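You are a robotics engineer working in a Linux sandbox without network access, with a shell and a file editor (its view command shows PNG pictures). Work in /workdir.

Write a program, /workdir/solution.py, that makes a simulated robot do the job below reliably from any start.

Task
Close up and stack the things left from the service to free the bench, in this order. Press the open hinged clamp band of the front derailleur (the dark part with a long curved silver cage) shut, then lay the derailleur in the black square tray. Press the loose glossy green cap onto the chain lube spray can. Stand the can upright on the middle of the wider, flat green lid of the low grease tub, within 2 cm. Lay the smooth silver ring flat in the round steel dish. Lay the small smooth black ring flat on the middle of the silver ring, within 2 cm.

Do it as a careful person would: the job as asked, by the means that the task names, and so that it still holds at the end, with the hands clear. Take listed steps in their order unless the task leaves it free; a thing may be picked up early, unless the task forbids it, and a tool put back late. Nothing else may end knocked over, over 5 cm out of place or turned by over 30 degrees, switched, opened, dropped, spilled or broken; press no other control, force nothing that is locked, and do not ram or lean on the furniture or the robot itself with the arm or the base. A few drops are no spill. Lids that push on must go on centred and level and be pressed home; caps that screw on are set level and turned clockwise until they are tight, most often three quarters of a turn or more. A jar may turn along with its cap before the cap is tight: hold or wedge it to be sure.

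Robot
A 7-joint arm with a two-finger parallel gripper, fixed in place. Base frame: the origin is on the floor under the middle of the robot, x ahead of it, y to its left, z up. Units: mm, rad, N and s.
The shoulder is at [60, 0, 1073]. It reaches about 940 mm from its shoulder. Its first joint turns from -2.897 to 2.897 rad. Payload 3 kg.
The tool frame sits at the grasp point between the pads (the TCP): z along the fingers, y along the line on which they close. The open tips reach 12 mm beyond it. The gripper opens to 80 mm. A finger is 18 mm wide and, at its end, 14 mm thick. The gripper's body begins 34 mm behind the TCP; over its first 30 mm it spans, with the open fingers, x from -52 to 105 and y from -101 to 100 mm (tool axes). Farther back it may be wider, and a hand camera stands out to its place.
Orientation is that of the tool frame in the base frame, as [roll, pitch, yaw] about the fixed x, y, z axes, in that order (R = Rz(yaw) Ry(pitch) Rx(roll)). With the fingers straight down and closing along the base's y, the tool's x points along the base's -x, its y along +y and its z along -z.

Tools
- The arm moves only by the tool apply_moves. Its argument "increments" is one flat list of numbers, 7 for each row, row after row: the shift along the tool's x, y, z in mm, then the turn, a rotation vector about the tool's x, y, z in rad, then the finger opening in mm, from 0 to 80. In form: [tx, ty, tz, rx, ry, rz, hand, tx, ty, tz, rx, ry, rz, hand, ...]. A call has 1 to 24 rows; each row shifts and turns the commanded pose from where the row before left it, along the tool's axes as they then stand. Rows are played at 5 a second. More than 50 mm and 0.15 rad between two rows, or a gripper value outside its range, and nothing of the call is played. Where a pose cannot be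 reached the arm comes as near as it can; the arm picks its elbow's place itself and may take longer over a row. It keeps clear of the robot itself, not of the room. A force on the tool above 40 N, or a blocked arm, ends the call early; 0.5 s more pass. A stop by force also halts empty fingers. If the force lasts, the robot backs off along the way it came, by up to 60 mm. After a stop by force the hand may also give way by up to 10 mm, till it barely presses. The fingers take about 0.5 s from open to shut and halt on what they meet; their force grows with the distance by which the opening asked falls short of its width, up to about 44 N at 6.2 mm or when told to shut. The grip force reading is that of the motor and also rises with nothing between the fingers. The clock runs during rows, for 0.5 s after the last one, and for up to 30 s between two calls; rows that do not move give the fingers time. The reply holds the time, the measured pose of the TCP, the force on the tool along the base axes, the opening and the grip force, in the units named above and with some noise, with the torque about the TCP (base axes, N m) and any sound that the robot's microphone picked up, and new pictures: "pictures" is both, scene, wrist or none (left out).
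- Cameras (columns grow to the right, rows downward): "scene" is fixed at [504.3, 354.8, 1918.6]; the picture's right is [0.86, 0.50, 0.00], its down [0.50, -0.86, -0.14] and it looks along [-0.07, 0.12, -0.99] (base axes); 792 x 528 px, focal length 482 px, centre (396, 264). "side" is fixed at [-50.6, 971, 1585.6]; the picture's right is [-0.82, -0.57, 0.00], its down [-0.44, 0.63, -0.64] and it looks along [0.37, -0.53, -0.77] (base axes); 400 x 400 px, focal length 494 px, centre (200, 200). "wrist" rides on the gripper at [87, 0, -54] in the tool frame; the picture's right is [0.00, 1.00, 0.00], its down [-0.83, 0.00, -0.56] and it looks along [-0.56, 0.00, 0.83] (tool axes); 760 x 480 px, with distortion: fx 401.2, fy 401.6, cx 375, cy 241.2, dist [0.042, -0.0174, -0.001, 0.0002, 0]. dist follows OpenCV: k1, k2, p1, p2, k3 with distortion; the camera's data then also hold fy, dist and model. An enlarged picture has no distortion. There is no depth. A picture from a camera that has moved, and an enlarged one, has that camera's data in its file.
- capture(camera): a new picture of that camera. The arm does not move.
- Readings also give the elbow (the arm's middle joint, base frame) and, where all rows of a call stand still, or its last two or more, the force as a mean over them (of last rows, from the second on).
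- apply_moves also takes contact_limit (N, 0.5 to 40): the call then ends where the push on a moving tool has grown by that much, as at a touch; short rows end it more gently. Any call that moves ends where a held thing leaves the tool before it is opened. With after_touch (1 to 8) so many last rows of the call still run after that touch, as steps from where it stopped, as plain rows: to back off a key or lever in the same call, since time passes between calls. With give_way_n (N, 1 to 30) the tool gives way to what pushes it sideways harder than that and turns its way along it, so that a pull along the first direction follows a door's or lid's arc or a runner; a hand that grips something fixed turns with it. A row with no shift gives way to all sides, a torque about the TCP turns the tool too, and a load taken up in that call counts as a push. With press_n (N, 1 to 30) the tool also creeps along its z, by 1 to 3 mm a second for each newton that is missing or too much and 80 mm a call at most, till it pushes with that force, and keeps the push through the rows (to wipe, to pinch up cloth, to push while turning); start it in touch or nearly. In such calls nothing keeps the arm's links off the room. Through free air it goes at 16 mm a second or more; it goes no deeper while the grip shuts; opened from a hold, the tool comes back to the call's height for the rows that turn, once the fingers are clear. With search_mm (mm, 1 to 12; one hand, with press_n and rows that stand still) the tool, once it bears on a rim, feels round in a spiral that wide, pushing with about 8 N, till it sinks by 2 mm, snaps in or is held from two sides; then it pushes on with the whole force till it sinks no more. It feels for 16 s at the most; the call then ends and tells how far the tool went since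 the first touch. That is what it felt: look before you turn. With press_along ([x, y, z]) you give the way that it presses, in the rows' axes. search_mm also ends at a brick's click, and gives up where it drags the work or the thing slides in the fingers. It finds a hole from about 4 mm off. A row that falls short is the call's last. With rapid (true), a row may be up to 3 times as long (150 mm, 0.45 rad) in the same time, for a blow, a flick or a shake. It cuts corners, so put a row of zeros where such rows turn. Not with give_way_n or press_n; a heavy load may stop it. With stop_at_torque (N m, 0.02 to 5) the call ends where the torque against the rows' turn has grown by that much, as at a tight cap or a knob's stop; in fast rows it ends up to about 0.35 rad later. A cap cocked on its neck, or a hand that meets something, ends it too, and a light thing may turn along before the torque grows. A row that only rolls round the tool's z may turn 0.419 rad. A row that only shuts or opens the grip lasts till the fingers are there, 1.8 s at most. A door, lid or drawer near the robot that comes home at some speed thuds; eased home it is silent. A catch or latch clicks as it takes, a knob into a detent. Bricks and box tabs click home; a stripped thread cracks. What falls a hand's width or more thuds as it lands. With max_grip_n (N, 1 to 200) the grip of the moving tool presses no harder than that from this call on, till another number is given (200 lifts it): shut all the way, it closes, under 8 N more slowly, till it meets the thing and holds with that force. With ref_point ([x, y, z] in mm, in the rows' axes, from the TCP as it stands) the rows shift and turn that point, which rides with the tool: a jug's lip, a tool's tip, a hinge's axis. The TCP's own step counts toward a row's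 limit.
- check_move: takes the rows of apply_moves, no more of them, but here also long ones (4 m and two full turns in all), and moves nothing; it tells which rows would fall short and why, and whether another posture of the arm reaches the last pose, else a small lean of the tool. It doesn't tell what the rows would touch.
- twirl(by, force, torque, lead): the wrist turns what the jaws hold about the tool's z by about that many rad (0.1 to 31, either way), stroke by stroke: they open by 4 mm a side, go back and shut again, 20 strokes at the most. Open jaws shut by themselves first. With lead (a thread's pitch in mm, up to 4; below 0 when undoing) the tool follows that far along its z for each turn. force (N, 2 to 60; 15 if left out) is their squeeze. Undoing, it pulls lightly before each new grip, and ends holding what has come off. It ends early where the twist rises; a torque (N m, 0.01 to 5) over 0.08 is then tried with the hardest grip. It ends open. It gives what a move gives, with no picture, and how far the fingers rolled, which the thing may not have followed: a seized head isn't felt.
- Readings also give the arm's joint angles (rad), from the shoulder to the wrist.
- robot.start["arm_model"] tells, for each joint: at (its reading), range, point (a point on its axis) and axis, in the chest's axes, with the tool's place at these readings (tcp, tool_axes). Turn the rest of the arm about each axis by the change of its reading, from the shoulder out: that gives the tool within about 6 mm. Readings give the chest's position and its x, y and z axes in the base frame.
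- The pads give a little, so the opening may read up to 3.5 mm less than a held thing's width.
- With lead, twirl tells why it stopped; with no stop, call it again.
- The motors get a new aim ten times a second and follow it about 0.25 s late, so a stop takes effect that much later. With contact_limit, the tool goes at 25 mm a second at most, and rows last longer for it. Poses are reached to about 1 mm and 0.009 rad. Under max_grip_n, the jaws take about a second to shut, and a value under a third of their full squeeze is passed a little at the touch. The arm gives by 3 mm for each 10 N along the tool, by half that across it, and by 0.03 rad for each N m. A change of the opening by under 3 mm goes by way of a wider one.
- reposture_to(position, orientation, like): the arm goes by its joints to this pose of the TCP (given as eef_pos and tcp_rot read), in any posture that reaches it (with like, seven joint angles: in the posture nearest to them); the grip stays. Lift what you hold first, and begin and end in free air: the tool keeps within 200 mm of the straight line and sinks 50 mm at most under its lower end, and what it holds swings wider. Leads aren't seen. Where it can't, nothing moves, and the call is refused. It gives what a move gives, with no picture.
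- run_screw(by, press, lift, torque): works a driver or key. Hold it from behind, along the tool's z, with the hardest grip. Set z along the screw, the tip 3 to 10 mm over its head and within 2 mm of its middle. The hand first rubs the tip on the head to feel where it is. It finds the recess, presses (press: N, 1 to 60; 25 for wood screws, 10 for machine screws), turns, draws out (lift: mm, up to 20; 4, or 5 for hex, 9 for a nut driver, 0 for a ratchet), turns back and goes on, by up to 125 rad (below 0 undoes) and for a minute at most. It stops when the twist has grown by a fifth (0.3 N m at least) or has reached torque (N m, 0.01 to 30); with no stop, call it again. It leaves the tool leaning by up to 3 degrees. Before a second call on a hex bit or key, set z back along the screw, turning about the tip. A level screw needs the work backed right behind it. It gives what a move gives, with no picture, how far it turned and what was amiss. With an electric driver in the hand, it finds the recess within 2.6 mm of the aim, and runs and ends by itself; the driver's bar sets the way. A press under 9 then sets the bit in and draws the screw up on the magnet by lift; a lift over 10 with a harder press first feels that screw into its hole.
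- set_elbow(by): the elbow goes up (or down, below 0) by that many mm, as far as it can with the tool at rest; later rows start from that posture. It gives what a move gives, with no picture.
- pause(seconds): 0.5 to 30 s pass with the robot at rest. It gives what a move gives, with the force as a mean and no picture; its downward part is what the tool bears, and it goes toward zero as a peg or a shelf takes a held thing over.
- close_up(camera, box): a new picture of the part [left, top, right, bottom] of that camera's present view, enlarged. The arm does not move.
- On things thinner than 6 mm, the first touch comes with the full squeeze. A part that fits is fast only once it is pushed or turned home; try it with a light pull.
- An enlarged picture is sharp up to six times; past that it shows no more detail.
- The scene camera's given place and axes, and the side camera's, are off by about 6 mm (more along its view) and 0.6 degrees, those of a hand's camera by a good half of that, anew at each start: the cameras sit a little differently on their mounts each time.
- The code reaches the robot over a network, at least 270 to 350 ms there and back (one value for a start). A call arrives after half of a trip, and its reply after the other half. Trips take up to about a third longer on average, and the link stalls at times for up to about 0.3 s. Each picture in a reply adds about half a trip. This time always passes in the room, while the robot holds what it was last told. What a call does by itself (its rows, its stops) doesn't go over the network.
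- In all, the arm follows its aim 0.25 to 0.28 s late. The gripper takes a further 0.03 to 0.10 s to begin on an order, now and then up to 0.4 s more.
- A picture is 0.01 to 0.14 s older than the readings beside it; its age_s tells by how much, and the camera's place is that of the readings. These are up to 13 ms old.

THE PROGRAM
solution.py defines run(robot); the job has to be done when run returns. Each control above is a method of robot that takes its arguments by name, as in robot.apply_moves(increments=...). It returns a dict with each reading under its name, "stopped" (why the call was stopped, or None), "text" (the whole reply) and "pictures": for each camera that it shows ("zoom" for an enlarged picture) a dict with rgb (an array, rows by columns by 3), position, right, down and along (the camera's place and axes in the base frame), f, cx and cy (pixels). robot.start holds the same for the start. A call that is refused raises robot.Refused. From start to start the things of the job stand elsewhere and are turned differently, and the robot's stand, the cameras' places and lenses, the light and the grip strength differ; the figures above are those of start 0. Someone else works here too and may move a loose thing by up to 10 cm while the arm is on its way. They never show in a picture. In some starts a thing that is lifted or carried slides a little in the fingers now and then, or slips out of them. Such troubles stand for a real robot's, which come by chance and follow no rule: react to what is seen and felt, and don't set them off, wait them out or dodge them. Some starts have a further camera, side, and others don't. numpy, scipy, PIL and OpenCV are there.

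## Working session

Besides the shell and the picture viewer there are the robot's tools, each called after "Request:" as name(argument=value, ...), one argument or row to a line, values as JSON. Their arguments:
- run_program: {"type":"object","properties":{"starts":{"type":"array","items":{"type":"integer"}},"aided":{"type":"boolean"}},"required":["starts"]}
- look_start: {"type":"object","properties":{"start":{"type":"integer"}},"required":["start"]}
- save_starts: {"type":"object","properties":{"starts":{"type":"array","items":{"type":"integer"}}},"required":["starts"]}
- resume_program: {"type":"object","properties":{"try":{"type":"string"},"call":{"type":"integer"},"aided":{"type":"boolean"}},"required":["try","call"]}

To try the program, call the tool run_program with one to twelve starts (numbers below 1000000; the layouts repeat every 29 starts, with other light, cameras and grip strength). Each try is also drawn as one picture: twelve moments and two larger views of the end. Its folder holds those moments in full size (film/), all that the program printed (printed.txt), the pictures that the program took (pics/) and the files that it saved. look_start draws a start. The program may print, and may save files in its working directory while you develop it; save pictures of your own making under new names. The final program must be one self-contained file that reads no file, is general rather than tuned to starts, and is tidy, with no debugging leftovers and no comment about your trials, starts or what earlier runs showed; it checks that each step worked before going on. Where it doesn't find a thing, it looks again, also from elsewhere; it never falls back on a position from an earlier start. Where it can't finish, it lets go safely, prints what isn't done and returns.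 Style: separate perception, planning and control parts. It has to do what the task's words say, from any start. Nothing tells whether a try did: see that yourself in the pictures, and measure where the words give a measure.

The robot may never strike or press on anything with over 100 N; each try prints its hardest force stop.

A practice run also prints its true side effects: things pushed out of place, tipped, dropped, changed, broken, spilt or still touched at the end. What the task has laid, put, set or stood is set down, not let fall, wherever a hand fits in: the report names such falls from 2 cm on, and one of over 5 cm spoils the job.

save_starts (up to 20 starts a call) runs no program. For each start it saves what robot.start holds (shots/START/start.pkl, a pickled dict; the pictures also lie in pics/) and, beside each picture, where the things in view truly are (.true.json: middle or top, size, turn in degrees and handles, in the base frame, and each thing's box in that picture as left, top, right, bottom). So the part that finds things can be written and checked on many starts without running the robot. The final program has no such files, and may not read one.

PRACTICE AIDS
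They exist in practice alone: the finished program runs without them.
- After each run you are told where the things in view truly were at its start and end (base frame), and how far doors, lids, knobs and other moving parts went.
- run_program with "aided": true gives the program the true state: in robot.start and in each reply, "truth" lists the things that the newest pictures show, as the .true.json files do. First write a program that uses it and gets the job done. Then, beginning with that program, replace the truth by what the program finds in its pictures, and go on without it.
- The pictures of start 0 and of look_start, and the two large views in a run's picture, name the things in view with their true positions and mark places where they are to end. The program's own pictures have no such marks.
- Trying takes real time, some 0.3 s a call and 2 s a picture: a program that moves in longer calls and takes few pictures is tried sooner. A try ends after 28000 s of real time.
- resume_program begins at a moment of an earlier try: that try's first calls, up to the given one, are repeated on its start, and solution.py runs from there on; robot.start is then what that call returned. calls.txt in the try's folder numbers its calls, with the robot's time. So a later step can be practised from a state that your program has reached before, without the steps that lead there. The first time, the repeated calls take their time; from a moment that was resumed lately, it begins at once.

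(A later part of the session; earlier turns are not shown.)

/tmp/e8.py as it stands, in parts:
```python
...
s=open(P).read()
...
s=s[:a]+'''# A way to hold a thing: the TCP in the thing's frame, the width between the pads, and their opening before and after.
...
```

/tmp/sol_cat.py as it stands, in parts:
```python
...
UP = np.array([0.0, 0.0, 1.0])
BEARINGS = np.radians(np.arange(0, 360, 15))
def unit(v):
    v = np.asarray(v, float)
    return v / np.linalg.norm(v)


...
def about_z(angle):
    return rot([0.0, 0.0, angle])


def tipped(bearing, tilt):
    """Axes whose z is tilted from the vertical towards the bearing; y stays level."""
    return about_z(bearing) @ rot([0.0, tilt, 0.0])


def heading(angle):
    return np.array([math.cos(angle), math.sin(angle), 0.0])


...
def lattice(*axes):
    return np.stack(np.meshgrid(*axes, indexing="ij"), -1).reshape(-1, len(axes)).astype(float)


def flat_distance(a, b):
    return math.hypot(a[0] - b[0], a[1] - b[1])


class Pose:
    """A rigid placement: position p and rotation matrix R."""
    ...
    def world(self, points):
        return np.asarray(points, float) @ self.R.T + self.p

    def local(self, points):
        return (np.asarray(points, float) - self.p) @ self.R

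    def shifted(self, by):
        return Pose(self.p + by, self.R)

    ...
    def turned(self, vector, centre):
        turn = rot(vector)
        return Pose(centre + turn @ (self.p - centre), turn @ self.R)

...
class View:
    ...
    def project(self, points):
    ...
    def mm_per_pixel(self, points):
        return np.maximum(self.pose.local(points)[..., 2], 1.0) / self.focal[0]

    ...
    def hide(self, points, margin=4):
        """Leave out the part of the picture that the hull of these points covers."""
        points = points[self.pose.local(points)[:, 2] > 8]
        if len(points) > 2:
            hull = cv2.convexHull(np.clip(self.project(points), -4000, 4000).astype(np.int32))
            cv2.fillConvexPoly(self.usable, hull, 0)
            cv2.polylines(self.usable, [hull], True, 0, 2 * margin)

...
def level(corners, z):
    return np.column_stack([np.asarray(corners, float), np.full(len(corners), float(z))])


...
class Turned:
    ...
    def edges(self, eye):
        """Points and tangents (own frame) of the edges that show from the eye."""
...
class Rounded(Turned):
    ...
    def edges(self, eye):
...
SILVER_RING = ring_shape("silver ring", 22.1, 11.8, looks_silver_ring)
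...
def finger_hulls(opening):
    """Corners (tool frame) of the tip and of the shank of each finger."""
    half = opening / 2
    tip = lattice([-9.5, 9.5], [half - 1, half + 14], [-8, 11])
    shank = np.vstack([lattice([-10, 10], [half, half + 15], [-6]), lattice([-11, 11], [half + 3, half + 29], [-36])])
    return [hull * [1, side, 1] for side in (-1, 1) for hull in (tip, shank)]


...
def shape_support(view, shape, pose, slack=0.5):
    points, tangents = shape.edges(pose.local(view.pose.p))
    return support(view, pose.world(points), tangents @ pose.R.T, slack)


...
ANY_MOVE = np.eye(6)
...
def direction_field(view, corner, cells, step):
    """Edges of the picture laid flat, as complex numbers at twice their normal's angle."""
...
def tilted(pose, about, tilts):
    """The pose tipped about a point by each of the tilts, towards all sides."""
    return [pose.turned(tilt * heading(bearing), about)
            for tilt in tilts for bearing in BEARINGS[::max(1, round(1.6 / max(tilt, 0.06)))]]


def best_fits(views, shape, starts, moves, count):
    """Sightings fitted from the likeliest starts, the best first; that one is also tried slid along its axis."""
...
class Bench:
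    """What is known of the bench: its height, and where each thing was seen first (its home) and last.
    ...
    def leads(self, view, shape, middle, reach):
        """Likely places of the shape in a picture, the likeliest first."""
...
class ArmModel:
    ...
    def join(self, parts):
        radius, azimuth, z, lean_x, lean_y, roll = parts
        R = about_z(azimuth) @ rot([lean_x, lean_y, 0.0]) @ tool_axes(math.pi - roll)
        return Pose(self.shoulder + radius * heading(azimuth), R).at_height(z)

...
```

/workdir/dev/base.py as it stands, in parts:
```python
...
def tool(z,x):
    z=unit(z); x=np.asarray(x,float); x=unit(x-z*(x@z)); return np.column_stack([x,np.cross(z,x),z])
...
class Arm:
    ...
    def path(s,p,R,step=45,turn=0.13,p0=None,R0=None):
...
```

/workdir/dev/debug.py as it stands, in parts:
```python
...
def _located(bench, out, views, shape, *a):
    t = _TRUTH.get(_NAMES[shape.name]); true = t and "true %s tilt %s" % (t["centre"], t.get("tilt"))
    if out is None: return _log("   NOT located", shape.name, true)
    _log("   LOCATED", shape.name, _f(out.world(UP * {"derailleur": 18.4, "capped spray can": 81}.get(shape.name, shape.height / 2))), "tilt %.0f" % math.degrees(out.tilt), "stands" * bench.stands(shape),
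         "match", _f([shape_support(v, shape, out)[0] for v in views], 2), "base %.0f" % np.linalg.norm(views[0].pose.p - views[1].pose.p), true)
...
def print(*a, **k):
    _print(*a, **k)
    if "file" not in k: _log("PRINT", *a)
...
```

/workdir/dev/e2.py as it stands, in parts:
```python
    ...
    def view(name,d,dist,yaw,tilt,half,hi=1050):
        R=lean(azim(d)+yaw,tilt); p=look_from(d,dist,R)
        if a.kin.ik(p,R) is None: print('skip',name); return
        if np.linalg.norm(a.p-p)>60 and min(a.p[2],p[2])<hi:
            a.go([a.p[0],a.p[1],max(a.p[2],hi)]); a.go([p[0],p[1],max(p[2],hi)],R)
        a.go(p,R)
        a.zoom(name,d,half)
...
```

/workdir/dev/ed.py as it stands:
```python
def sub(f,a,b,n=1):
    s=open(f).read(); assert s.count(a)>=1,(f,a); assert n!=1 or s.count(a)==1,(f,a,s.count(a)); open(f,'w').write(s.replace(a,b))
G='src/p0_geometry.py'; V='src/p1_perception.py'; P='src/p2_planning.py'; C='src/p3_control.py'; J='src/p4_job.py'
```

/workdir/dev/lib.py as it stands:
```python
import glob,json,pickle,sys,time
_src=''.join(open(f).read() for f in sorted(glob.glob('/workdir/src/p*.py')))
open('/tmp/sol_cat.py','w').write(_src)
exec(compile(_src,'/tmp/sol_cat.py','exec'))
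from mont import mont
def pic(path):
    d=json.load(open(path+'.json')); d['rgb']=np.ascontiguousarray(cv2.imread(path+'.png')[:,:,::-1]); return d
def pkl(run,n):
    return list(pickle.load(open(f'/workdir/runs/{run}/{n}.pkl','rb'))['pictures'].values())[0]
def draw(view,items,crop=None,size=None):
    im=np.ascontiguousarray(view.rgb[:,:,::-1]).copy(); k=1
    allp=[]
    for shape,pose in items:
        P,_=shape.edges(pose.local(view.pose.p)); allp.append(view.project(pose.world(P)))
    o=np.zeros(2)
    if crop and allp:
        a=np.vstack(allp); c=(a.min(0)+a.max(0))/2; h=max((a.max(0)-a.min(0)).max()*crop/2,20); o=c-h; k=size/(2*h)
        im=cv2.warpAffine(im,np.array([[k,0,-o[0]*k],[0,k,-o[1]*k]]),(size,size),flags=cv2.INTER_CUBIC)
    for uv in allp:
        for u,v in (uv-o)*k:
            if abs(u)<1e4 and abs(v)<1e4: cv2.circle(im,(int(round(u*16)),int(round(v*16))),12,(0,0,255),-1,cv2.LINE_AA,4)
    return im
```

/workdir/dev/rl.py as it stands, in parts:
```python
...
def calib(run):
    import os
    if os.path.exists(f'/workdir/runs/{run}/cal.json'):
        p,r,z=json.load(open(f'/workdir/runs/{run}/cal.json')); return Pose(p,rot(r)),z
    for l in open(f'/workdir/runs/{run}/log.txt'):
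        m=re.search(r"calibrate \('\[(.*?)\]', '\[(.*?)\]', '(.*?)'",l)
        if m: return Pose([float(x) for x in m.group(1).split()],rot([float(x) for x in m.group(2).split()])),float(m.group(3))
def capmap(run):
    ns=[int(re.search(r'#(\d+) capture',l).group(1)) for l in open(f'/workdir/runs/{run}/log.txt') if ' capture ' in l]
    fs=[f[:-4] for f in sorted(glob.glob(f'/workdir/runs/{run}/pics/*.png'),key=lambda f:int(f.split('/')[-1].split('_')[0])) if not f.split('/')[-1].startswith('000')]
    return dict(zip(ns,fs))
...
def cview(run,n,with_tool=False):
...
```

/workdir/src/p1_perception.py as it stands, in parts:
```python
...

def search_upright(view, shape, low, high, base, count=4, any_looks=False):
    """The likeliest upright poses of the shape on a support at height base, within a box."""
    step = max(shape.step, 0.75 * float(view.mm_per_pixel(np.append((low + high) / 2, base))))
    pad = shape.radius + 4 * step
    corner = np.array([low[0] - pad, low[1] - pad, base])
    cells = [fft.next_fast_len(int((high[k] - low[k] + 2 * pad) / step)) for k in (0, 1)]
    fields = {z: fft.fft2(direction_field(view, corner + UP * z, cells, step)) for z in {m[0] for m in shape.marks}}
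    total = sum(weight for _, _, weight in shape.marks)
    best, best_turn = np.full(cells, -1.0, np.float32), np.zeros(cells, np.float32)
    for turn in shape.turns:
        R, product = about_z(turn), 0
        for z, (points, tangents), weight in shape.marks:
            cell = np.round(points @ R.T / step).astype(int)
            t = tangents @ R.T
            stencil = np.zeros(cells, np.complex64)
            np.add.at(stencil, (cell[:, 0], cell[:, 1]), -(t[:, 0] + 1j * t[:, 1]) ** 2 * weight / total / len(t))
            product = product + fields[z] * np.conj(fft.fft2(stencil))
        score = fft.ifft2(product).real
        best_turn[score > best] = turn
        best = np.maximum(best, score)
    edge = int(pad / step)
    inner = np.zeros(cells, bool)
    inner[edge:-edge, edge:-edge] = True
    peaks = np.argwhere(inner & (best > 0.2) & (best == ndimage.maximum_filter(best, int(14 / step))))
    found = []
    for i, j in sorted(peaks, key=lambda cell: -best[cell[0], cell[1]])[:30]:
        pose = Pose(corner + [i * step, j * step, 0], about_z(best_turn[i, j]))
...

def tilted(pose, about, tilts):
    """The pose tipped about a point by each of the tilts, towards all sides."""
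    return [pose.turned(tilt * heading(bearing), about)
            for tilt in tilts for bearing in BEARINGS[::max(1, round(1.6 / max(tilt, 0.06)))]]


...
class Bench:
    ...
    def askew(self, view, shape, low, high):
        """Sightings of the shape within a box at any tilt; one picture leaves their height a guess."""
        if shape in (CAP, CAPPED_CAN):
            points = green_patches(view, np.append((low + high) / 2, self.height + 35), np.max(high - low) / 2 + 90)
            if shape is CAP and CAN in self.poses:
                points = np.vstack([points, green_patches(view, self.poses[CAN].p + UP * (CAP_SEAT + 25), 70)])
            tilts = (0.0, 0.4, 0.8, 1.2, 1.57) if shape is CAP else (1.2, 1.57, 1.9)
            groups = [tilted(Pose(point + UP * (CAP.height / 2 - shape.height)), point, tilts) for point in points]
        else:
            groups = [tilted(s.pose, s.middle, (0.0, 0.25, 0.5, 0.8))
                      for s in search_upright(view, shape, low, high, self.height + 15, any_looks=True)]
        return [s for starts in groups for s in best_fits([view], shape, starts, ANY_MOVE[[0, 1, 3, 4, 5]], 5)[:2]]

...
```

Request:
run_program(
  starts=[1,4,7,9,13,16],
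  aided=true,
)

```text
start 1: the program ran to its end; ended at 384 s after 138 calls; force stops 0; side effects: none; picture: runs/051_start1/film.png
truly, at the start (base frame, mm): derailleur clamp band middle [412.0, -450.0, 798.0], turned to 100.0 degrees (shut 0.0, open 100.0); front derailleur middle [417.0, -494.0, 778.0], turned -137.0 degrees; gear tray top [310.0, -693.0, 763.0], turned 40.0 degrees; chain lube can middle [940.0, -6.0, 841.0], turned 137.0 degrees; grease tub lid middle [781.0, -202.0, 802.0], turned -135.0 degrees; headset cup middle [506.0, -420.0, 766.0], turned 17.0 degrees; parts dish top [598.0, -288.0, 774.0], turned 174.0 degrees; headset spacer middle [556.0, -466.0, 765.0], turned 21.0 degrees
truly, at the end (base frame, mm): derailleur clamp band middle [412.0, -450.0, 798.0], turned to 100.0 degrees (shut 0.0, open 100.0); front derailleur middle [417.0, -494.0, 778.0], turned -137.0 degrees; gear tray top [310.0, -693.0, 763.0], turned 40.0 degrees; chain lube can middle [940.0, -6.0, 841.0], turned 137.0 degrees; grease tub lid middle [781.0, -202.0, 802.0], turned -135.0 degrees; headset cup middle [599.0, -289.0, 780.0], turned -74.0 degrees; parts dish top [598.0, -289.0, 774.0], turned 174.0 degrees; headset spacer middle [596.0, -319.0, 786.0], turned 32.0 degrees; steel parts dish middle [598.0, -289.0, 781.0], turned 174.0 degrees; left pedal middle [750.0, -424.0, 772.0], turned -123.0 degrees; left pedal spindle middle [719.0, -471.0, 772.0], turned to -0.0 degrees (shut 0.0, open 360.0); worn brake pad middle [660.0, -508.0, 765.0], turned -145.0 degrees; new brake pad middle [701.0, -551.0, 765.0], turned -136.0 degrees; grease tub middle [781.0, -202.0, 782.0], turned -135.0 degrees; right pedal spindle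 middle [790.0, -529.0, 772.0], turned to -0.0 degrees (shut 0.0, open 360.0); right pedal middle [834.0, -495.0, 772.0], turned -143.0 degrees
truly, parts that move: derailleur clamp band turns from 0 (shut) to 100 (open) degrees: 100 at the start, 100 to 100 on the way, 100 at the end; left pedal spindle turns from 0 (shut) to 360 (open) degrees: -0 at the start, -0 to -0 on the way, -0 at the end; derailleur cage slides from 0 (shut) to 12 (open) mm: -0 at the start, -0 to -0 on the way, -0 at the end; right pedal spindle turns from 0 (shut) to 360 (open) degrees: -0 at the start, -0 to -0 on the way, -0 at the end; derailleur cable arm turns from 0 (shut) to 25 (open) degrees: -0 at the start, -0 to -0 on the way, -0 at the end; bell lever turns from 0 (shut) to 20 (open) degrees: -0 at the start, -0 to -0 on the way, -0 at the end; lamp key slides from 0 (shut) to 2 (open) mm: -0 at the start, -0 to -0 on the way, -0 at the end; kickstand foot slides from 0 (shut) to 40 (open) mm: 0 at the start, 0 to 0 on the way, 0 at the end
lay the silver ring in the dish: deliberate slip at height 103
lay the silver ring in the dish: deliberate slip at height 103
lay the black ring on the silver ring: deliberate slip at height 94
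Stopping: can't multiply sequence by non-int of type 'numpy.bool'
Not done: lay the black ring on the silver ring

start 4: the program ran to its end; ended at 370 s after 141 calls; force stops 0; side effects: none; picture: runs/051_start4/film.png
truly, at the start (base frame, mm): derailleur clamp band middle [517.0, 486.0, 798.0], turned to 100.0 degrees (shut 0.0, open 100.0); front derailleur middle [494.0, 448.0, 778.0], turned -173.0 degrees; gear tray top [718.0, 312.0, 763.0], turned 145.0 degrees; chain lube can middle [11.0, 847.0, 841.0], turned 28.0 degrees; grease tub lid middle [166.0, 746.0, 802.0], turned -45.0 degrees; headset cup middle [384.0, 395.0, 766.0], turned 43.0 degrees; parts dish top [215.0, 526.0, 774.0], turned -127.0 degrees; headset spacer middle [390.0, 573.0, 765.0], turned 163.0 degrees; derailleur cable arm middle [472.0, 363.0, 798.0], turned to -0.0 degrees (shut 0.0, open 25.0); derailleur cage middle [458.0, 458.0, 802.0], slid to -0.0 (shut 0.0, open 12.0); steel parts dish middle [215.0, 526.0, 781.0], turned -127.0 degrees; 16-tooth sprocket middle [559.0, 544.0, 761.0], turned -45.0 degrees; worn brake pad middle [473.0, 624.0, 765.0], turned -55.0 degrees
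truly, at the end (base frame, mm): derailleur clamp band middle [517.0, 486.0, 798.0], turned to 100.0 degrees (shut 0.0, open 100.0); front derailleur middle [494.0, 448.0, 778.0], turned -173.0 degrees; gear tray top [718.0, 312.0, 763.0], turned 145.0 degrees; chain lube can middle [11.0, 847.0, 841.0], turned 28.0 degrees; grease tub lid middle [166.0, 746.0, 802.0], turned -45.0 degrees; headset cup middle [216.0, 524.0, 780.0], turned 31.0 degrees; parts dish top [215.0, 526.0, 774.0], turned -127.0 degrees; headset spacer middle [216.0, 525.0, 791.0], turned 174.0 degrees; steel parts dish middle [215.0, 526.0, 781.0], turned -127.0 degrees; lid middle [85.0, 636.0, 783.0], turned -45.0 degrees; grease tub middle [166.0, 746.0, 782.0], turned -45.0 degrees; derailleur cage middle [458.0, 458.0, 802.0], slid to -0.0 (shut 0.0, open 12.0); left pedal middle [389.0, 714.0, 772.0], turned -33.0 degrees; left pedal spindle middle [436.0, 684.0, 772.0], turned to -0.0 degrees (shut 0.0, open 360.0); worn brake pad middle [473.0, 624.0, 765.0], turned -55.0 degrees; derailleur cable arm middle [472.0, 363.0, 798.0], turned to -0.0 degrees (shut 0.0, open 25.0)
truly, parts that move: derailleur clamp band turns from 0 (shut) to 100 (open) degrees: 100 at the start, 100 to 100 on the way, 100 at the end; derailleur cable arm turns from 0 (shut) to 25 (open) degrees: -0 at the start, -0 to -0 on the way, -0 at the end; derailleur cage slides from 0 (shut) to 12 (open) mm: -0 at the start, -0 to -0 on the way, -0 at the end; left pedal spindle turns from 0 (shut) to 360 (open) degrees: -0 at the start, -0 to -0 on the way, -0 at the end; right pedal spindle turns from 0 (shut) to 360 (open) degrees: -0 at the start, -0 to -0 on the way, -0 at the end; bell lever turns from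 0 (shut) to 20 (open) degrees: -0 at the start, -0 to -0 on the way, -0 at the end; kickstand foot slides from 0 (shut) to 40 (open) mm: 0 at the start, 0 to 0 on the way, 0 at the end
lay the silver ring in the dish: deliberate slip at height 106
lay the black ring on the silver ring: deliberate slip at height 95
All steps are done.

start 7: the program ran to its end; ended at 945 s after 293 calls; force stops 0; side effects: none; picture: runs/051_start7/film.png
truly, at the start (base frame, mm): derailleur clamp band middle [580.0, 504.0, 798.0], turned to 100.0 degrees (shut 0.0, open 100.0); front derailleur middle [539.0, 487.0, 778.0], turned 151.0 degrees; gear tray top [703.0, 403.0, 763.0], turned 148.0 degrees; chain lube can middle [102.0, 868.0, 841.0], turned -33.0 degrees; grease tub lid middle [202.0, 781.0, 802.0], turned -45.0 degrees; headset cup middle [424.0, 402.0, 766.0], turned -135.0 degrees; parts dish top [293.0, 633.0, 774.0], turned -45.0 degrees; headset spacer middle [346.0, 496.0, 765.0], turned 90.0 degrees; derailleur cable arm middle [471.0, 431.0, 798.0], turned to -0.0 degrees (shut 0.0, open 25.0)
truly, at the end (base frame, mm): derailleur clamp band middle [580.0, 504.0, 798.0], turned to 100.0 degrees (shut 0.0, open 100.0); front derailleur middle [539.0, 487.0, 778.0], turned 151.0 degrees; gear tray top [703.0, 403.0, 763.0], turned 148.0 degrees; chain lube can middle [102.0, 868.0, 841.0], turned -33.0 degrees; grease tub lid middle [202.0, 781.0, 802.0], turned -45.0 degrees; headset cup middle [357.0, 570.0, 783.0], turned -134.0 degrees; parts dish top [293.0, 633.0, 774.0], turned -45.0 degrees; headset spacer middle [347.0, 496.0, 765.0], turned 90.0 degrees
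truly, parts that move: derailleur clamp band turns from 0 (shut) to 100 (open) degrees: 100 at the start, 100 to 100 on the way, 100 at the end; derailleur cable arm turns from 0 (shut) to 25 (open) degrees: -0 at the start, -0 to -0 on the way, -0 at the end; derailleur cage slides from 0 (shut) to 12 (open) mm: -0 at the start, -0 to -0 on the way, -0 at the end; left pedal spindle turns from 0 (shut) to 360 (open) degrees: -0 at the start, -0 to -0 on the way, -0 at the end; right pedal spindle turns from 0 (shut) to 360 (open) degrees: -0 at the start, -0 to -0 on the way, -0 at the end; bell lever turns from 0 (shut) to 20 (open) degrees: -0 at the start, -0 to -0 on the way, -0 at the end; kickstand foot slides from 0 (shut) to 40 (open) mm: 0 at the start, 0 to 0 on the way, 0 at the end; kickstand lock collar turns from 0 (shut) to 180 (open) degrees: -0 at the start, -0 to -0 on the way, -0 at the end
lay the silver ring in the dish: deliberate slip at height 103
lay the silver ring in the dish: stopped in row 5: the held thing left the tool; the commanded pose is now the measured one
lay the silver ring in the dish: deliberate slip at height 103
Stopping: the silver ring was not found
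Not done: lay the silver ring in the dish; lay the black ring on the silver ring

start 9: the program ran to its end; ended at 476 s after 171 calls; force stops 0; side effects: headset spacer was dropped, not set down; picture: runs/051_start9/film.png
truly, at the start (base frame, mm): derailleur clamp band middle [604.0, 461.0, 798.0], turned to 100.0 degrees (shut 0.0, open 100.0); front derailleur middle [566.0, 438.0, 778.0], turned 158.0 degrees; gear tray top [785.0, 344.0, 763.0], turned -158.0 degrees; chain lube can middle [152.0, 886.0, 841.0], turned 96.0 degrees; grease tub lid middle [237.0, 746.0, 802.0], turned -45.0 degrees; headset cup middle [465.0, 552.0, 766.0], turned -71.0 degrees; parts dish top [350.0, 612.0, 774.0], turned 134.0 degrees; headset spacer middle [343.0, 423.0, 765.0], turned 172.0 degrees; derailleur cable arm middle [506.0, 374.0, 798.0], turned to -0.0 degrees (shut 0.0, open 25.0)
truly, at the end (base frame, mm): derailleur clamp band middle [604.0, 461.0, 798.0], turned to 100.0 degrees (shut 0.0, open 100.0); front derailleur middle [566.0, 438.0, 778.0], turned 158.0 degrees; gear tray top [785.0, 344.0, 763.0], turned -158.0 degrees; chain lube can middle [152.0, 886.0, 841.0], turned 96.0 degrees; grease tub lid middle [237.0, 746.0, 802.0], turned -45.0 degrees; headset cup middle [350.0, 612.0, 780.0], turned -75.0 degrees; parts dish top [350.0, 612.0, 774.0], turned 134.0 degrees; headset spacer middle [355.0, 574.0, 785.0], turned -180.0 degrees; steel parts dish middle [350.0, 612.0, 781.0], turned 134.0 degrees; left pedal middle [459.0, 714.0, 772.0], turned -33.0 degrees; left pedal spindle middle [506.0, 684.0, 772.0], turned to -0.0 degrees (shut 0.0, open 360.0); worn brake pad middle [543.0, 625.0, 765.0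], turned -55.0 degrees; derailleur cage middle [540.0, 464.0, 802.0], slid to -0.0 (shut 0.0, open 12.0); new brake pad middle [586.0, 665.0, 765.0], turned -46.0 degrees; right pedal spindle middle [564.0, 755.0, 772.0], turned to -0.0 degrees (shut 0.0, open 360.0); grease tub middle [237.0, 746.0, 782.0], turned -45.0 degrees
truly, parts that move: derailleur clamp band turns from 0 (shut) to 100 (open) degrees: 100 at the start, 100 to 100 on the way, 100 at the end; derailleur cable arm turns from 0 (shut) to 25 (open) degrees: -0 at the start, -0 to -0 on the way, -0 at the end; derailleur cage slides from 0 (shut) to 12 (open) mm: -0 at the start, -0 to -0 on the way, -0 at the end; left pedal spindle turns from 0 (shut) to 360 (open) degrees: -0 at the start, -0 to -0 on the way, -0 at the end; bell lever turns from 0 (shut) to 20 (open) degrees: -0 at the start, -0 to -0 on the way, -0 at the end; kickstand foot slides from 0 (shut) to 40 (open) mm: 0 at the start, 0 to 0 on the way, 0 at the end; right pedal spindle turns from 0 (shut) to 360 (open) degrees: -0 at the start, -0 to -0 on the way, -0 at the end
lay the silver ring in the dish: deliberate slip at height 102
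lay the silver ring in the dish: stopped in row 1: the held thing left the tool; the commanded pose is now the measured one
lay the silver ring in the dish: stopped in row 6: the held thing left the tool; the commanded pose is now the measured one
lay the black ring on the silver ring: deliberate slip at height 94
lay the black ring on the silver ring: deliberate slip at height 93
Stopping: can't multiply sequence by non-int of type 'numpy.bool'
Not done: lay the black ring on the silver ring

start 13: the program ran to its end; ended at 299 s after 115 calls; force stops 0; side effects: headset spacer was dropped, not set down; picture: runs/051_start13/film.png
truly, at the start (base frame, mm): derailleur clamp band middle [514.0, 440.0, 798.0], turned to 100.0 degrees (shut 0.0, open 100.0); front derailleur middle [558.0, 445.0, 778.0], turned -45.0 degrees; gear tray top [753.0, 405.0, 763.0], turned -43.0 degrees; chain lube can middle [92.0, 771.0, 841.0], turned 29.0 degrees; grease tub lid middle [237.0, 817.0, 802.0], turned -45.0 degrees; headset cup middle [523.0, 559.0, 766.0], turned 39.0 degrees; parts dish top [362.0, 657.0, 774.0], turned -19.0 degrees; headset spacer middle [474.0, 477.0, 765.0], turned 13.0 degrees; lid middle [155.0, 707.0, 783.0], turned -45.0 degrees
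truly, at the end (base frame, mm): derailleur clamp band middle [514.0, 440.0, 798.0], turned to 100.0 degrees (shut 0.0, open 100.0); front derailleur middle [558.0, 445.0, 778.0], turned -45.0 degrees; gear tray top [753.0, 405.0, 763.0], turned -43.0 degrees; chain lube can middle [92.0, 771.0, 841.0], turned 29.0 degrees; grease tub lid middle [237.0, 817.0, 802.0], turned -45.0 degrees; headset cup middle [362.0, 658.0, 780.0], turned 49.0 degrees; parts dish top [362.0, 657.0, 774.0], turned -19.0 degrees; headset spacer middle [377.0, 637.0, 787.0], turned 43.0 degrees; steel parts dish middle [362.0, 657.0, 781.0], turned -19.0 degrees; worn brake pad middle [543.0, 695.0, 765.0], turned -55.0 degrees; derailleur cage middle [572.0, 411.0, 802.0], slid to -0.0 (shut 0.0, open 12.0); left pedal spindle middle [506.0, 755.0, 772.0], turned to -0.0 degrees (shut 0.0, open 360.0); derailleur cable arm middle [639.0, 481.0, 798.0], turned to -0.0 degrees (shut 0.0, open 25.0); left pedal middle [459.0, 785.0, 772.0], turned -33.0 degrees; 16-tooth sprocket middle [629.0, 615.0, 761.0], turned -45.0 degrees; new brake pad middle [586.0, 736.0, 765.0], turned -46.0 degrees
truly, parts that move: derailleur clamp band turns from 0 (shut) to 100 (open) degrees: 100 at the start, 99.8 to 100 on the way, 100 at the end; derailleur cage slides from 0 (shut) to 12 (open) mm: -0 at the start, -0 to -0 on the way, -0 at the end; derailleur cable arm turns from 0 (shut) to 25 (open) degrees: -0 at the start, -0 to -0 on the way, -0 at the end; left pedal spindle turns from 0 (shut) to 360 (open) degrees: -0 at the start, -0 to -0 on the way, -0 at the end; bell lever turns from 0 (shut) to 20 (open) degrees: -0 at the start, -0 to -0 on the way, -0 at the end; kickstand foot slides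 from 0 (shut) to 40 (open) mm: 0 at the start, 0 to 0 on the way, 0 at the end; right pedal spindle turns from 0 (shut) to 360 (open) degrees: -0 at the start, -0 to -0 on the way, -0 at the end
lay the silver ring in the dish: deliberate slip at height 105
lay the black ring on the silver ring: deliberate slip at height 96
Stopping: can't multiply sequence by non-int of type 'numpy.bool'
Not done: lay the black ring on the silver ring

start 16: the program ran to its end; ended at 306 s after 111 calls; force stops 0; side effects: headset spacer was dropped, not set down; picture: runs/051_start16/film.png
truly, at the start (base frame, mm): derailleur clamp band middle [504.0, 368.0, 798.0], turned to 100.0 degrees (shut 0.0, open 100.0); front derailleur middle [544.0, 350.0, 778.0], turned -77.0 degrees; gear tray top [764.0, 284.0, 763.0], turned -145.0 degrees; chain lube can middle [86.0, 793.0, 841.0], turned -174.0 degrees; grease tub lid middle [202.0, 711.0, 802.0], turned -45.0 degrees; headset cup middle [483.0, 460.0, 766.0], turned 128.0 degrees; parts dish top [275.0, 544.0, 774.0], turned 105.0 degrees; headset spacer middle [420.0, 489.0, 765.0], turned -31.0 degrees; derailleur cage middle [538.0, 314.0, 802.0], slid to -0.0 (shut 0.0, open 12.0); derailleur cable arm middle [631.0, 338.0, 798.0], turned to -0.0 degrees (shut 0.0, open 25.0)
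truly, at the end (base frame, mm): derailleur clamp band middle [504.0, 368.0, 798.0], turned to 100.0 degrees (shut 0.0, open 100.0); front derailleur middle [544.0, 350.0, 778.0], turned -77.0 degrees; gear tray top [764.0, 284.0, 763.0], turned -145.0 degrees; chain lube can middle [86.0, 793.0, 841.0], turned -174.0 degrees; grease tub lid middle [202.0, 711.0, 802.0], turned -45.0 degrees; headset cup middle [275.0, 543.0, 780.0], turned 32.0 degrees; parts dish top [275.0, 544.0, 774.0], turned 105.0 degrees; headset spacer middle [302.0, 533.0, 786.0], turned -16.0 degrees; steel parts dish middle [275.0, 544.0, 781.0], turned 105.0 degrees; lid middle [120.0, 601.0, 783.0], turned -45.0 degrees; grease tub middle [202.0, 711.0, 782.0], turned -45.0 degrees; left pedal middle [424.0, 679.0, 772.0], turned -33.0 degrees; left pedal spindle middle [471.0, 648.0, 772.0], turned to -0.0 degrees (shut 0.0, open 360.0); worn brake pad middle [508.0, 589.0, 765.0], turned -55.0 degrees; tyre lever middle [308.0, 820.0, 764.0], turned 39.0 degrees; new brake pad middle [551.0, 630.0, 765.0], turned -46.0 degrees
truly, parts that move: derailleur clamp band turns from 0 (shut) to 100 (open) degrees: 100 at the start, 100 to 100 on the way, 100 at the end; derailleur cage slides from 0 (shut) to 12 (open) mm: -0 at the start, -0 to -0 on the way, -0 at the end; derailleur cable arm turns from 0 (shut) to 25 (open) degrees: -0 at the start, -0 to -0 on the way, -0 at the end; left pedal spindle turns from 0 (shut) to 360 (open) degrees: -0 at the start, -0 to -0 on the way, -0 at the end; right pedal spindle turns from 0 (shut) to 360 (open) degrees: -0 at the start, -0 to -0 on the way, -0 at the end; bell lever turns from 0 (shut) to 20 (open) degrees: -0 at the start, -0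 to -0 on the way, -0 at the end; kickstand foot slides from 0 (shut) to 40 (open) mm: 0 at the start, 0 to 0 on the way, 0 at the end; kickstand lock collar turns from 0 (shut) to 180 (open) degrees: -0 at the start, -0 to -0 on the way, -0 at the end
lay the silver ring in the dish: deliberate slip at height 105
lay the black ring on the silver ring: deliberate slip at height 94
Stopping: can't multiply sequence by non-int of type 'numpy.bool'
Not done: lay the black ring on the silver ring
```

```bash
cd /workdir && sed -i 's/"stands" \* bench.stands(shape)/"stands" * bool(bench.stands(shape))/' dev/debug.py && grep -n "PRINT\|NOT\|LOCATED\|leads\|TRUTH" runs/051_start7/log.txt | sed -n '10,60p' | cut -c1-200; ls runs/051_start7/pics | tail -40 | tr '\n' ' '; cat dev/rl.py
```

```text
85:  193    leads silver ring [389 503]1.90 [387 503]1.48 [387 503]1.48
90:  210    leads silver ring [389 503]1.86 [398 503]1.50 [398 503]1.50
91:  217    LOCATED silver ring [389.1 502.9 765.9] tilt 0 stands match [0.93 0.91] base 261 true [388.0, 503.0, 766.0] tilt 0
112:  242 PRINT lay the silver ring in the dish: stopped in row 5: the held thing left the tool; the commanded pose is now the measured one
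116:  252    leads silver ring [388 502]1.93 [387 502]1.57 [387 502]1.57
121:  269    leads silver ring [388 502]1.88 [397 502]1.52 [397 502]1.51
122:  275    LOCATED silver ring [388.2 501.8 765.9] tilt 0 stands match [0.96 0.93] base 244 true [388.0, 502.0, 766.0] tilt 0
146:  308 PRINT lay the silver ring in the dish: deliberate slip at height 103
150:  324    leads silver ring [398 745]1.33 [398 745]1.32 [338 501]1.31
156:  340    leads silver ring [396 750]1.15 [396 750]1.14 [437 725]1.13
157:  345    NOT located silver ring true [357.0, 570.0, 783.0] tilt 90
161:  356    leads silver ring [350 488]1.32 [350 488]1.30
162:  361    NOT located silver ring true [357.0, 570.0, 783.0] tilt 90
167:  372    leads silver ring [347 496]1.48 [346 493]1.33 [348 493]1.32
171:  380    leads silver ring [335 496]1.41 [334 495]1.38
172:  384    NOT located silver ring true [357.0, 570.0, 783.0] tilt 90
174:  393    leads silver ring [340 499]1.49 [340 500]1.49 [87 877]1.46
177:  403    leads silver ring [336 497]1.39 [337 497]1.37 [478 665]1.15
182:  414    leads silver ring [354 494]1.30 [354 495]1.30
183:  417    NOT located silver ring true [357.0, 570.0, 783.0] tilt 90
186:  427    leads silver ring [351 495]1.38 [351 495]1.36 [360 567]1.18
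191:  437    leads silver ring [335 496]1.36 [335 496]1.35
192:  441    NOT located silver ring true [357.0, 570.0, 783.0] tilt 90
196:  452    leads silver ring [224 981]1.36 [239 970]1.33 [226 984]1.29
200:  463    leads silver ring [204 1029]1.16 [204 1029]1.14
201:  467    NOT located silver ring true [357.0, 570.0, 783.0] tilt 90
203:  476    leads silver ring [622 583]1.52 [621 583]1.50 [377 497]1.40
207:  492    leads silver ring [442 740]1.29 [442 740]1.28 [762 440]1.25
213:  508    leads silver ring [416 779]1.17 [399 753]1.16 [399 753]1.16
214:  511    NOT located silver ring true [357.0, 570.0, 783.0] tilt 90
218:  522    leads silver ring [803 436]1.16 [803 436]1.16
219:  524    NOT located silver ring true [357.0, 570.0, 783.0] tilt 90
223:  539    leads silver ring [461 685]1.19 [652 641]1.17 [471 695]1.16
228:  550    leads silver ring [348 483]1.29 [348 483]1.28 [492 645]1.17
232:  558    leads silver ring [337 491]1.38 [337 491]1.36
233:  562    NOT located silver ring true [357.0, 570.0, 783.0] tilt 90
239:  578    leads silver ring [340 500]1.48 [340 500]1.48 [87 877]1.44
246:  594    leads silver ring [337 491]1.39 [338 492]1.33 [503 486]1.15
251:  604    leads silver ring [352 498]1.30 [352 498]1.30
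252:  609    NOT located silver ring true [357.0, 570.0, 783.0] tilt 90
255:  620    leads silver ring [353 501]1.30 [353 501]1.30 [359 566]1.13
261:  632    leads silver ring [337 499]1.36 [338 499]1.36
262:  636    NOT located silver ring true [357.0, 570.0, 783.0] tilt 90
266:  647    leads silver ring [225 985]1.24 [223 985]1.23 [239 968]1.16
268:  658    leads silver ring [622 583]1.52 [622 583]1.49 [384 496]1.36
272:  669    leads silver ring [589 579]1.20 [589 578]1.19 [643 647]1.12
275:  678    leads silver ring [588 579]1.24 [589 579]1.24 [643 648]1.13
281:  687    leads silver ring [597 581]1.27 [597 581]1.27
282:  691    NOT located silver ring true [357.0, 570.0, 783.0] tilt 90
287:  701    leads silver ring [357 499]1.32 [357 499]1.31 [359 565]1.15
292:  709    leads silver ring [345 483]1.32 [345 484]1.31
265_wrist.json 265_wrist.png 270_wrist.json 270_wrist.png 273_wrist.json 273_wrist.png 278_wrist.json 278_wrist.png 283_wrist.json 283_wrist.png 288_wrist.json 288_wrist.png 292_wrist.json 292_wrist.png 296_wrist.json 296_wrist.png 300_wrist.json 300_wrist.png 304_wrist.json 304_wrist.png 309_wrist.json 309_wrist.png 312_wrist.json 312_wrist.png 316_wrist.json 316_wrist.png 319_wrist.json 319_wrist.png 323_wrist.json 323_wrist.png 328_wrist.json 328_wrist.png 331_wrist.json 331_wrist.png 334_wrist.json 334_wrist.png 337_wrist.json 337_wrist.png 340_wrist.json 340_wrist.png from lib import *
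import re
def calib(run):
    import os
    if os.path.exists(f'/workdir/runs/{run}/cal.json'):
        p,r,z=json.load(open(f'/workdir/runs/{run}/cal.json')); return Pose(p,rot(r)),z
    for l in open(f'/workdir/runs/{run}/log.txt'):
        m=re.search(r"calibrate \('\[(.*?)\]', '\[(.*?)\]', '(.*?)'",l)
        if m: return Pose([float(x) for x in m.group(1).split()],rot([float(x) for x in m.group(2).split()])),float(m.group(3))
def capmap(run):
    ns=[int(re.search(r'#(\d+) capture',l).group(1)) for l in open(f'/workdir/runs/{run}/log.txt') if ' capture ' in l]
    fs=[f[:-4] for f in sorted(glob.glob(f'/workdir/runs/{run}/pics/*.png'),key=lambda f:int(f.split('/')[-1].split('_')[0])) if not f.split('/')[-1].startswith('000')]
    return dict(zip(ns,fs))
def run_cam(run):
    from truth import start
    d=pic(f'/workdir/runs/{run}/pics/000_wrist'); s=int(run.split('start')[1])
    m=[re.search(r'camera \[(.*?)\] \[(.*?)\]',l) for l in open(f'/workdir/runs/{run}/log.txt') if ' camera [' in l]
    if m: return Pose([float(x) for x in m[0].group(1).split()],rot([float(x) for x in m[0].group(2).split()]))
def cview(run,n,with_tool=False):
    f=capmap(run)[n]; d=pic(f)
    if not f.endswith('wrist'): return View(d)
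    cam=run_cam(run); given=tool=None
    if cam:
        l=[l for l in open(f'/workdir/runs/{run}/log.txt') if f'#{n} capture' in l][0]
        tool=Pose([float(x) for x in re.search(r'eef \[(.*?)\]',l).group(1).split()],camera_pose(d).R@cam.R.T); given=tool@cam
    v=View(d,given,calib(run)[0]); v.tool=tool
    return v
```

```bash
cd /workdir && sed -n '147,200p' runs/051_start7/log.txt | grep capture; cd dev; python - <<'EOF'
from rl import *
run='051_start7'; cm=capmap(run); ns=[n for n in cm if n>=95][:8]; print(ns)
ims=[]
for n in ns[:8]:
    v=cview(run,n); u=v.project(np.array([357,570,783.])); im=v.rgb[:,:,::-1]; h=70*v.focal[0]/np.linalg.norm(v.pose.p-[357,570,783]); k=300/(2*h)
    ims.append(cv2.warpAffine(im,np.array([[k,0,-(u[0]-h)*k],[0,k,-(u[1]-h)*k]]),(300,300),flags=cv2.INTER_CUBIC))
cv2.imwrite('/workdir/view/m1.png',np.vstack([np.hstack(ims[:4]),np.hstack(ims[4:8])]))
EOF
```

```text
  312 #104 capture wrist eef [321.5 619.7 1026.2]
  333 #109 capture wrist eef [400.0 746.6 1025.2]
  354 #112 capture wrist eef [371.7 438.1 1024.0]
  367 #116 capture wrist eef [358.7 552.3 1025.0]
  378 #119 capture wrist eef [264.4 498.1 1024.4]
  387 #120 capture scene eef [264.4 498.1 1024.4]
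  398 #122 capture wrist eef [264.4 501.7 1025.9]
  412 #126 capture wrist eef [405.3 475.7 1024.7]
  421 #128 capture wrist eef [411.3 477.8 1024.8]
  436 #132 capture wrist eef [278.6 496.9 1025.5]
  446 #135 capture wrist eef [-24.8 766.9 1026.4]
  458 #138 capture wrist eef [183.3 832.9 1024.9]
[104, 109, 112, 116, 119, 120, 122, 126]
```

View /workdir/view/m1.png

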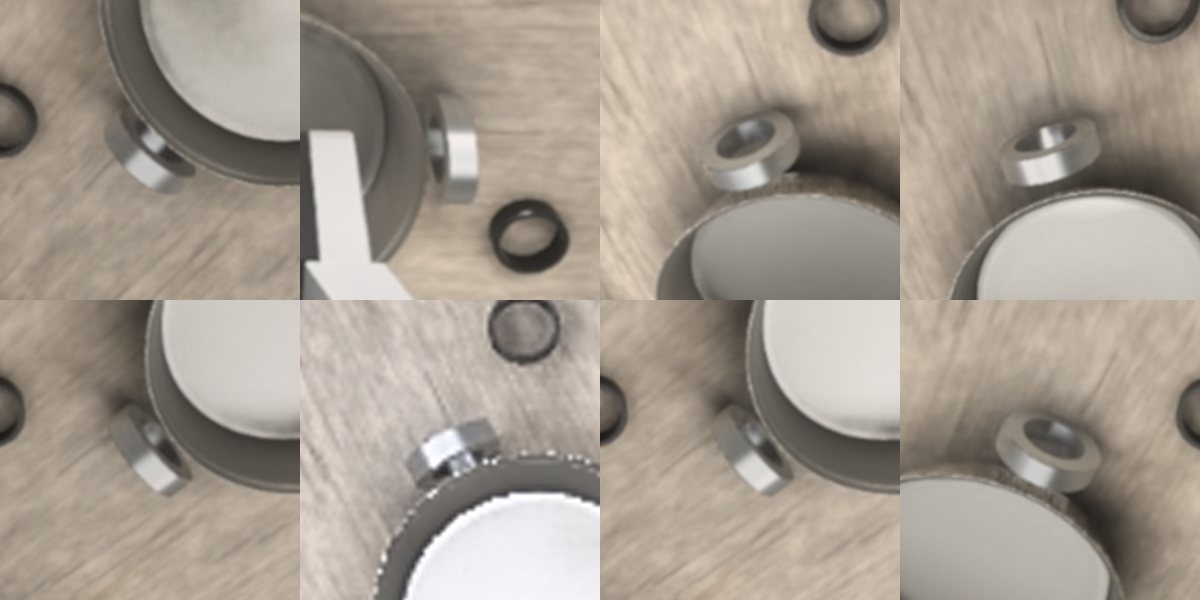

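```bash
cd /workdir && cat > /tmp/e5.py <<'EOF'
import sys; sys.path.insert(0,'dev')
from ed import *
sub(V,'''def search_upright(view, shape, low, high, base, count=4, any_looks=False):''','''def stencil(points, tangents, cells, step):
    """The conjugate spectrum of level edges, by which a direction field's is multiplied to look for them."""
    cell, along = np.round(points / step).astype(int), tangents[:, 0] + 1j * tangents[:, 1]
    field = np.zeros(cells, np.complex64)
    np.add.at(field, (cell[:, 0] % cells[0], cell[:, 1] % cells[1]), -np.exp(2j * np.angle(along)) / len(along))
    return np.conj(fft.fft2(field))


def search_upright(view, shape, low, high, base, count=4, any_looks=False):''')
sub(V,'''        R, product = about_z(turn), 0
        for z, (points, tangents), weight in shape.marks:
            cell = np.round(points @ R.T / step).astype(int)
            t = tangents @ R.T
            stencil = np.zeros(cells, np.complex64)
            np.add.at(stencil, (cell[:, 0], cell[:, 1]), -(t[:, 0] + 1j * t[:, 1]) ** 2 * weight / total / len(t))
            product = product + fields[z] * np.conj(fft.fft2(stencil))
        score = fft.ifft2(product).real
''','''        R = about_z(turn)
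        score = fft.ifft2(sum(weight / total * fields[z] * stencil(points @ R.T, tangents @ R.T, cells, step)
                              for z, (points, tangents), weight in shape.marks)).real
''')
sub(V,'''def tilted(pose, about, tilts):
    """The pose tipped about a point by each of the tilts, towards all sides."""
    return [pose.turned(tilt * heading(bearing), about)
            for tilt in tilts for bearing in BEARINGS[::max(1, round(1.6 / max(tilt, 0.06)))]]
''','''def tilted(pose, about, tilts, spacing=0.4):
    """The pose tipped about a point by each of the tilts, towards all sides."""
    return [pose.turned(tilt * heading(bearing), about)
            for tilt in tilts for bearing in BEARINGS[::max(1, round(4 * spacing / max(tilt, 0.01)))]]


def search_tilted(view, shape, centre, half):
    """For each tilt of a ring, its score and pose where it best fits the picture, within a level square."""
    step, eye = max(1.4 * shape.step, 0.75 * float(view.mm_per_pixel(centre))), view.pose.p
    edge, inner = int(2 * shape.radius / step), int(half / step) + 1
    cells, found = [fft.next_fast_len(2 * (edge + inner))] * 2, []
    field = fft.fft2(direction_field(view, centre - (edge + inner) * step * np.array([1, 1, 0]), cells, step))
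    for pose in tilted(Pose(centre - UP * shape.height / 2), centre, np.arange(0, 1.6, 0.22), 0.22):
        points, tangents = shape.edges(pose.local(eye))
        rays = pose.world([points, points + 0.3 * tangents]) - eye
        flat, ahead = eye - centre + rays * (centre[2] - eye[2]) / rays[..., 2:]
        score = fft.ifft2(field * stencil(flat, ahead - flat, cells, step)).real[edge:, edge:][:2 * inner, :2 * inner]
        cell = np.array(np.unravel_index(score.argmax(), score.shape))
        found.append((score.max(), pose.shifted(np.append(cell - inner, 0) * step)))
    return found


def ring_starts(view, shape, low, high, height):
    """Groups of poses from which to fit a tilted ring, one group for each of the likeliest places in a box."""
    counts = np.ceil((high - low) / (0.4 * (view.pose.p[2] - height)))
    tiles = level(low + (lattice(*map(np.arange, counts)) + 0.5) * (high - low) / counts, height)
    found = [hit for centre in tiles for hit in search_tilted(view, shape, centre, np.max((high - low) / counts) / 2)]
    groups = []
    for _, pose in sorted(found, key=lambda hit: -hit[0]):
        group = next((group for group in groups if flat_distance(group[0].p, pose.p) < shape.radius), None)
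        if group is None:
            groups.append([pose])
        else:
            group.append(pose)
    return [group[:8] for group in groups[:6]]
''')
sub(V,'''        else:
            groups = [tilted(s.pose, s.middle, (0.0, 0.25, 0.5, 0.8))''','''        elif isinstance(shape, Turned):
            groups = ring_starts(view, shape, low, high, self.height + 22)
        else:
            groups = [tilted(s.pose, s.middle, (0.0, 0.25, 0.5, 0.8))''')
EOF
python /tmp/e5.py; cd dev; cat > t54.py <<'EOF'
from rl import *
from multiprocessing import Pool
import os
def one(a):
    run,n,shape,true=a; shape=globals()[shape]; v=cview(run,n)
    if v.distortion is not None:
        for h in finger_hulls(40): v.hide(v.tool.world(h))
    B=Bench(); B.height=calib(run)[1]; B.upset={shape}; t=time.time()
    fixed=v.distortion is None
    L=B.leads(v,shape,np.array([60,0,1073.]) if fixed else np.array(true)+[20,-30,0],950 if fixed else 170)
    def err(s): return np.linalg.norm(np.cross(unit(s.middle-v.pose.p),np.array(true)-v.pose.p))
    return '%s %d %.1fs '%(run,n,time.time()-t)+' | '.join('%s%.2f t%.0f'%('*' if err(s)<5 else '',s.match,math.degrees(s.pose.tilt)) for s in L[:8])
jobs=[('051_start7',n,'SILVER_RING',[357,570,783]) for n in (104,109,112,116,119,120,122,126,128,132)]
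for run,true in (('051_start1',[596,-319,786]),('051_start9',[355,574,785]),('051_start13',[377,637,787]),('051_start16',[302,533,786])):
    jobs+=[(run,n,'BLACK_RING',true) for n in list(capmap(run))[-2:]]
with Pool(os.cpu_count()) as p:
    for r in p.map(one,jobs): print(r)
EOF
nproc; OMP_NUM_THREADS=1 python t54.py
```

```text
2
051_start7 104 12.2s 0.83 t60 | 0.80 t50 | 0.79 t50 | 0.75 t64 | 0.75 t65 | 0.72 t85 | 0.71 t73 | 0.70 t97
051_start7 109 13.6s 0.89 t89 | 0.86 t90 | 0.84 t48 | 0.84 t48 | 0.76 t87 | 0.73 t50 | 0.72 t50 | 0.64 t53
051_start7 112 12.6s 0.91 t45 | 0.91 t48 | 0.90 t45 | 0.88 t51 | 0.81 t52 | 0.80 t53 | 0.76 t28 | 0.75 t27
051_start7 116 15.5s 0.89 t51 | 0.89 t51 | 0.82 t57 | 0.82 t56 | 0.80 t57 | 0.78 t56 | 0.75 t22 | 0.74 t22
051_start7 119 14.4s 0.86 t41 | 0.83 t44 | 0.80 t41 | 0.79 t31 | 0.75 t46 | 0.73 t74 | 0.72 t42 | 0.72 t67
051_start7 120 18.3s 0.92 t95 | 0.92 t83 | 0.92 t82 | 0.91 t95 | 0.89 t11 | 0.89 t12 | 0.87 t86 | 0.87 t87
051_start7 122 12.9s 0.87 t40 | 0.87 t40 | 0.82 t42 | 0.82 t41 | 0.74 t69 | 0.74 t89 | 0.71 t68 | 0.71 t56
051_start7 126 11.1s 0.83 t62 | 0.81 t59 | 0.81 t60 | 0.74 t62 | 0.73 t35 | 0.73 t33 | 0.68 t71 | 0.67 t69
051_start7 128 12.9s 0.77 t61 | 0.76 t59 | 0.72 t36 | 0.72 t36 | 0.64 t58 | 0.61 t73 | 0.59 t90 | 0.59 t64
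051_start7 132 11.5s 0.87 t41 | 0.87 t40 | 0.85 t42 | 0.79 t41 | 0.77 t95 | 0.75 t42 | 0.75 t42 | 0.72 t68
051_start1 134 12.1s *0.76 t0 | *0.89 t10 | *0.89 t10 | 0.87 t92 | 0.83 t85 | 0.80 t88 | 0.79 t93 | 0.76 t79
051_start1 137 9.7s 0.78 t88 | 0.76 t66 | 0.75 t66 | *0.77 t0 | 0.71 t92 | 0.70 t28 | 0.70 t58 | 0.70 t86
051_start9 166 9.7s *0.75 t0 | *0.89 t14 | *0.89 t16 | 0.88 t63 | 0.87 t61 | 0.85 t62 | 0.85 t62 | 0.82 t93
051_start9 170 10.5s *0.84 t0 | *0.93 t21 | *0.92 t20 | 0.81 t83 | 0.81 t90 | 0.79 t85 | 0.73 t78 | 0.72 t85
051_start13 109 10.6s *0.94 t28 | *0.93 t28 | 0.89 t61 | 0.89 t61 | 0.85 t87 | 0.83 t88 | *0.73 t0 | 0.83 t57
051_start13 113 9.5s 0.89 t55 | 0.86 t53 | 0.85 t49 | 0.85 t49 | 0.78 t64 | 0.78 t63 | 0.76 t85 | 0.75 t90
051_start16 106 9.8s *0.88 t8 | *0.88 t8 | *0.76 t0 | 0.82 t93 | 0.81 t88 | 0.81 t86 | 0.81 t87 | 0.80 t93
051_start16 110 11.0s *0.94 t27 | *0.94 t27 | 0.87 t53 | 0.87 t54 | *0.74 t0 | 0.79 t95 | 0.79 t85 | 0.69 t70
```

```bash
cd /workdir/dev; cat > t55.py <<'EOF'
from rl import *
run='051_start7'; shape=SILVER_RING; true=np.array([357,570,782.])
vs={n:cview(run,n) for n in (104,109,112,116,119,126)}
for v in vs.values():
    for h in finger_hulls(40): v.hide(v.tool.world(h))
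starts=[Pose(true,tipped(b,1.57))@Pose(-UP*5.9) for b in BEARINGS]
P=best_fits([vs[109],vs[112],vs[116],vs[126]],shape,starts,ANY_MOVE,6)[0].pose
print(P.world(UP*5.9),math.degrees(P.tilt),math.degrees(P.bearing))
ims=[];ims2=[]
for n,v in vs.items():
    hits=search_tilted(v,shape,np.array([350,560,782.]),60)
    hits.sort(key=lambda h:-h[0])
    def err(p): return np.linalg.norm(np.cross(unit(p.world(UP*5.9)-v.pose.p),true-v.pose.p))
    print(n,'true match %.2f'%shape_support(v,shape,P)[0],' '.join('%s%.2f'%('*' if err(p)<6 else '',s) for s,p in hits[:14]))
    B=Bench(); B.height=calib(run)[1]; B.upset={shape}
    L=B.leads(v,shape,true+[20,-30,0],170)
    ims.append(draw(v,[(shape,P)],2.2,260)); ims2.append(draw(v,[(shape,L[0].pose)],2.2,260))
cv2.imwrite('/workdir/view/m1.png',np.vstack([np.hstack(ims),np.hstack(ims2)]))
EOF
python t55.py
```

```text
[357.14709099 570.63057811 781.63040744] 90.53796015531681 135.98512489810489
104 true match 0.60 0.82 0.82 0.81 0.81 0.80 0.80 0.80 0.79 0.79 0.79 0.79 0.79 0.79 0.79
109 true match 0.27 0.69 0.62 0.60 0.56 0.51 0.49 0.48 0.45 0.44 0.43 0.41 0.40 0.40 0.40
112 true match 0.74 0.65 0.64 0.58 0.58 0.57 0.56 0.55 *0.54 0.54 *0.54 0.54 0.52 0.52 0.51
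116 true match 0.73 0.61 0.61 0.61 0.60 0.60 0.60 0.59 0.59 0.59 0.59 0.59 0.58 0.58 0.58
119 true match 0.69 0.73 0.73 0.71 0.71 0.71 0.70 0.70 0.70 0.70 0.69 0.68 0.68 0.68 0.67
126 true match 0.78 0.69 0.69 0.68 0.67 0.65 0.65 0.64 0.64 0.63 0.62 0.62 0.61 0.60 0.60
```

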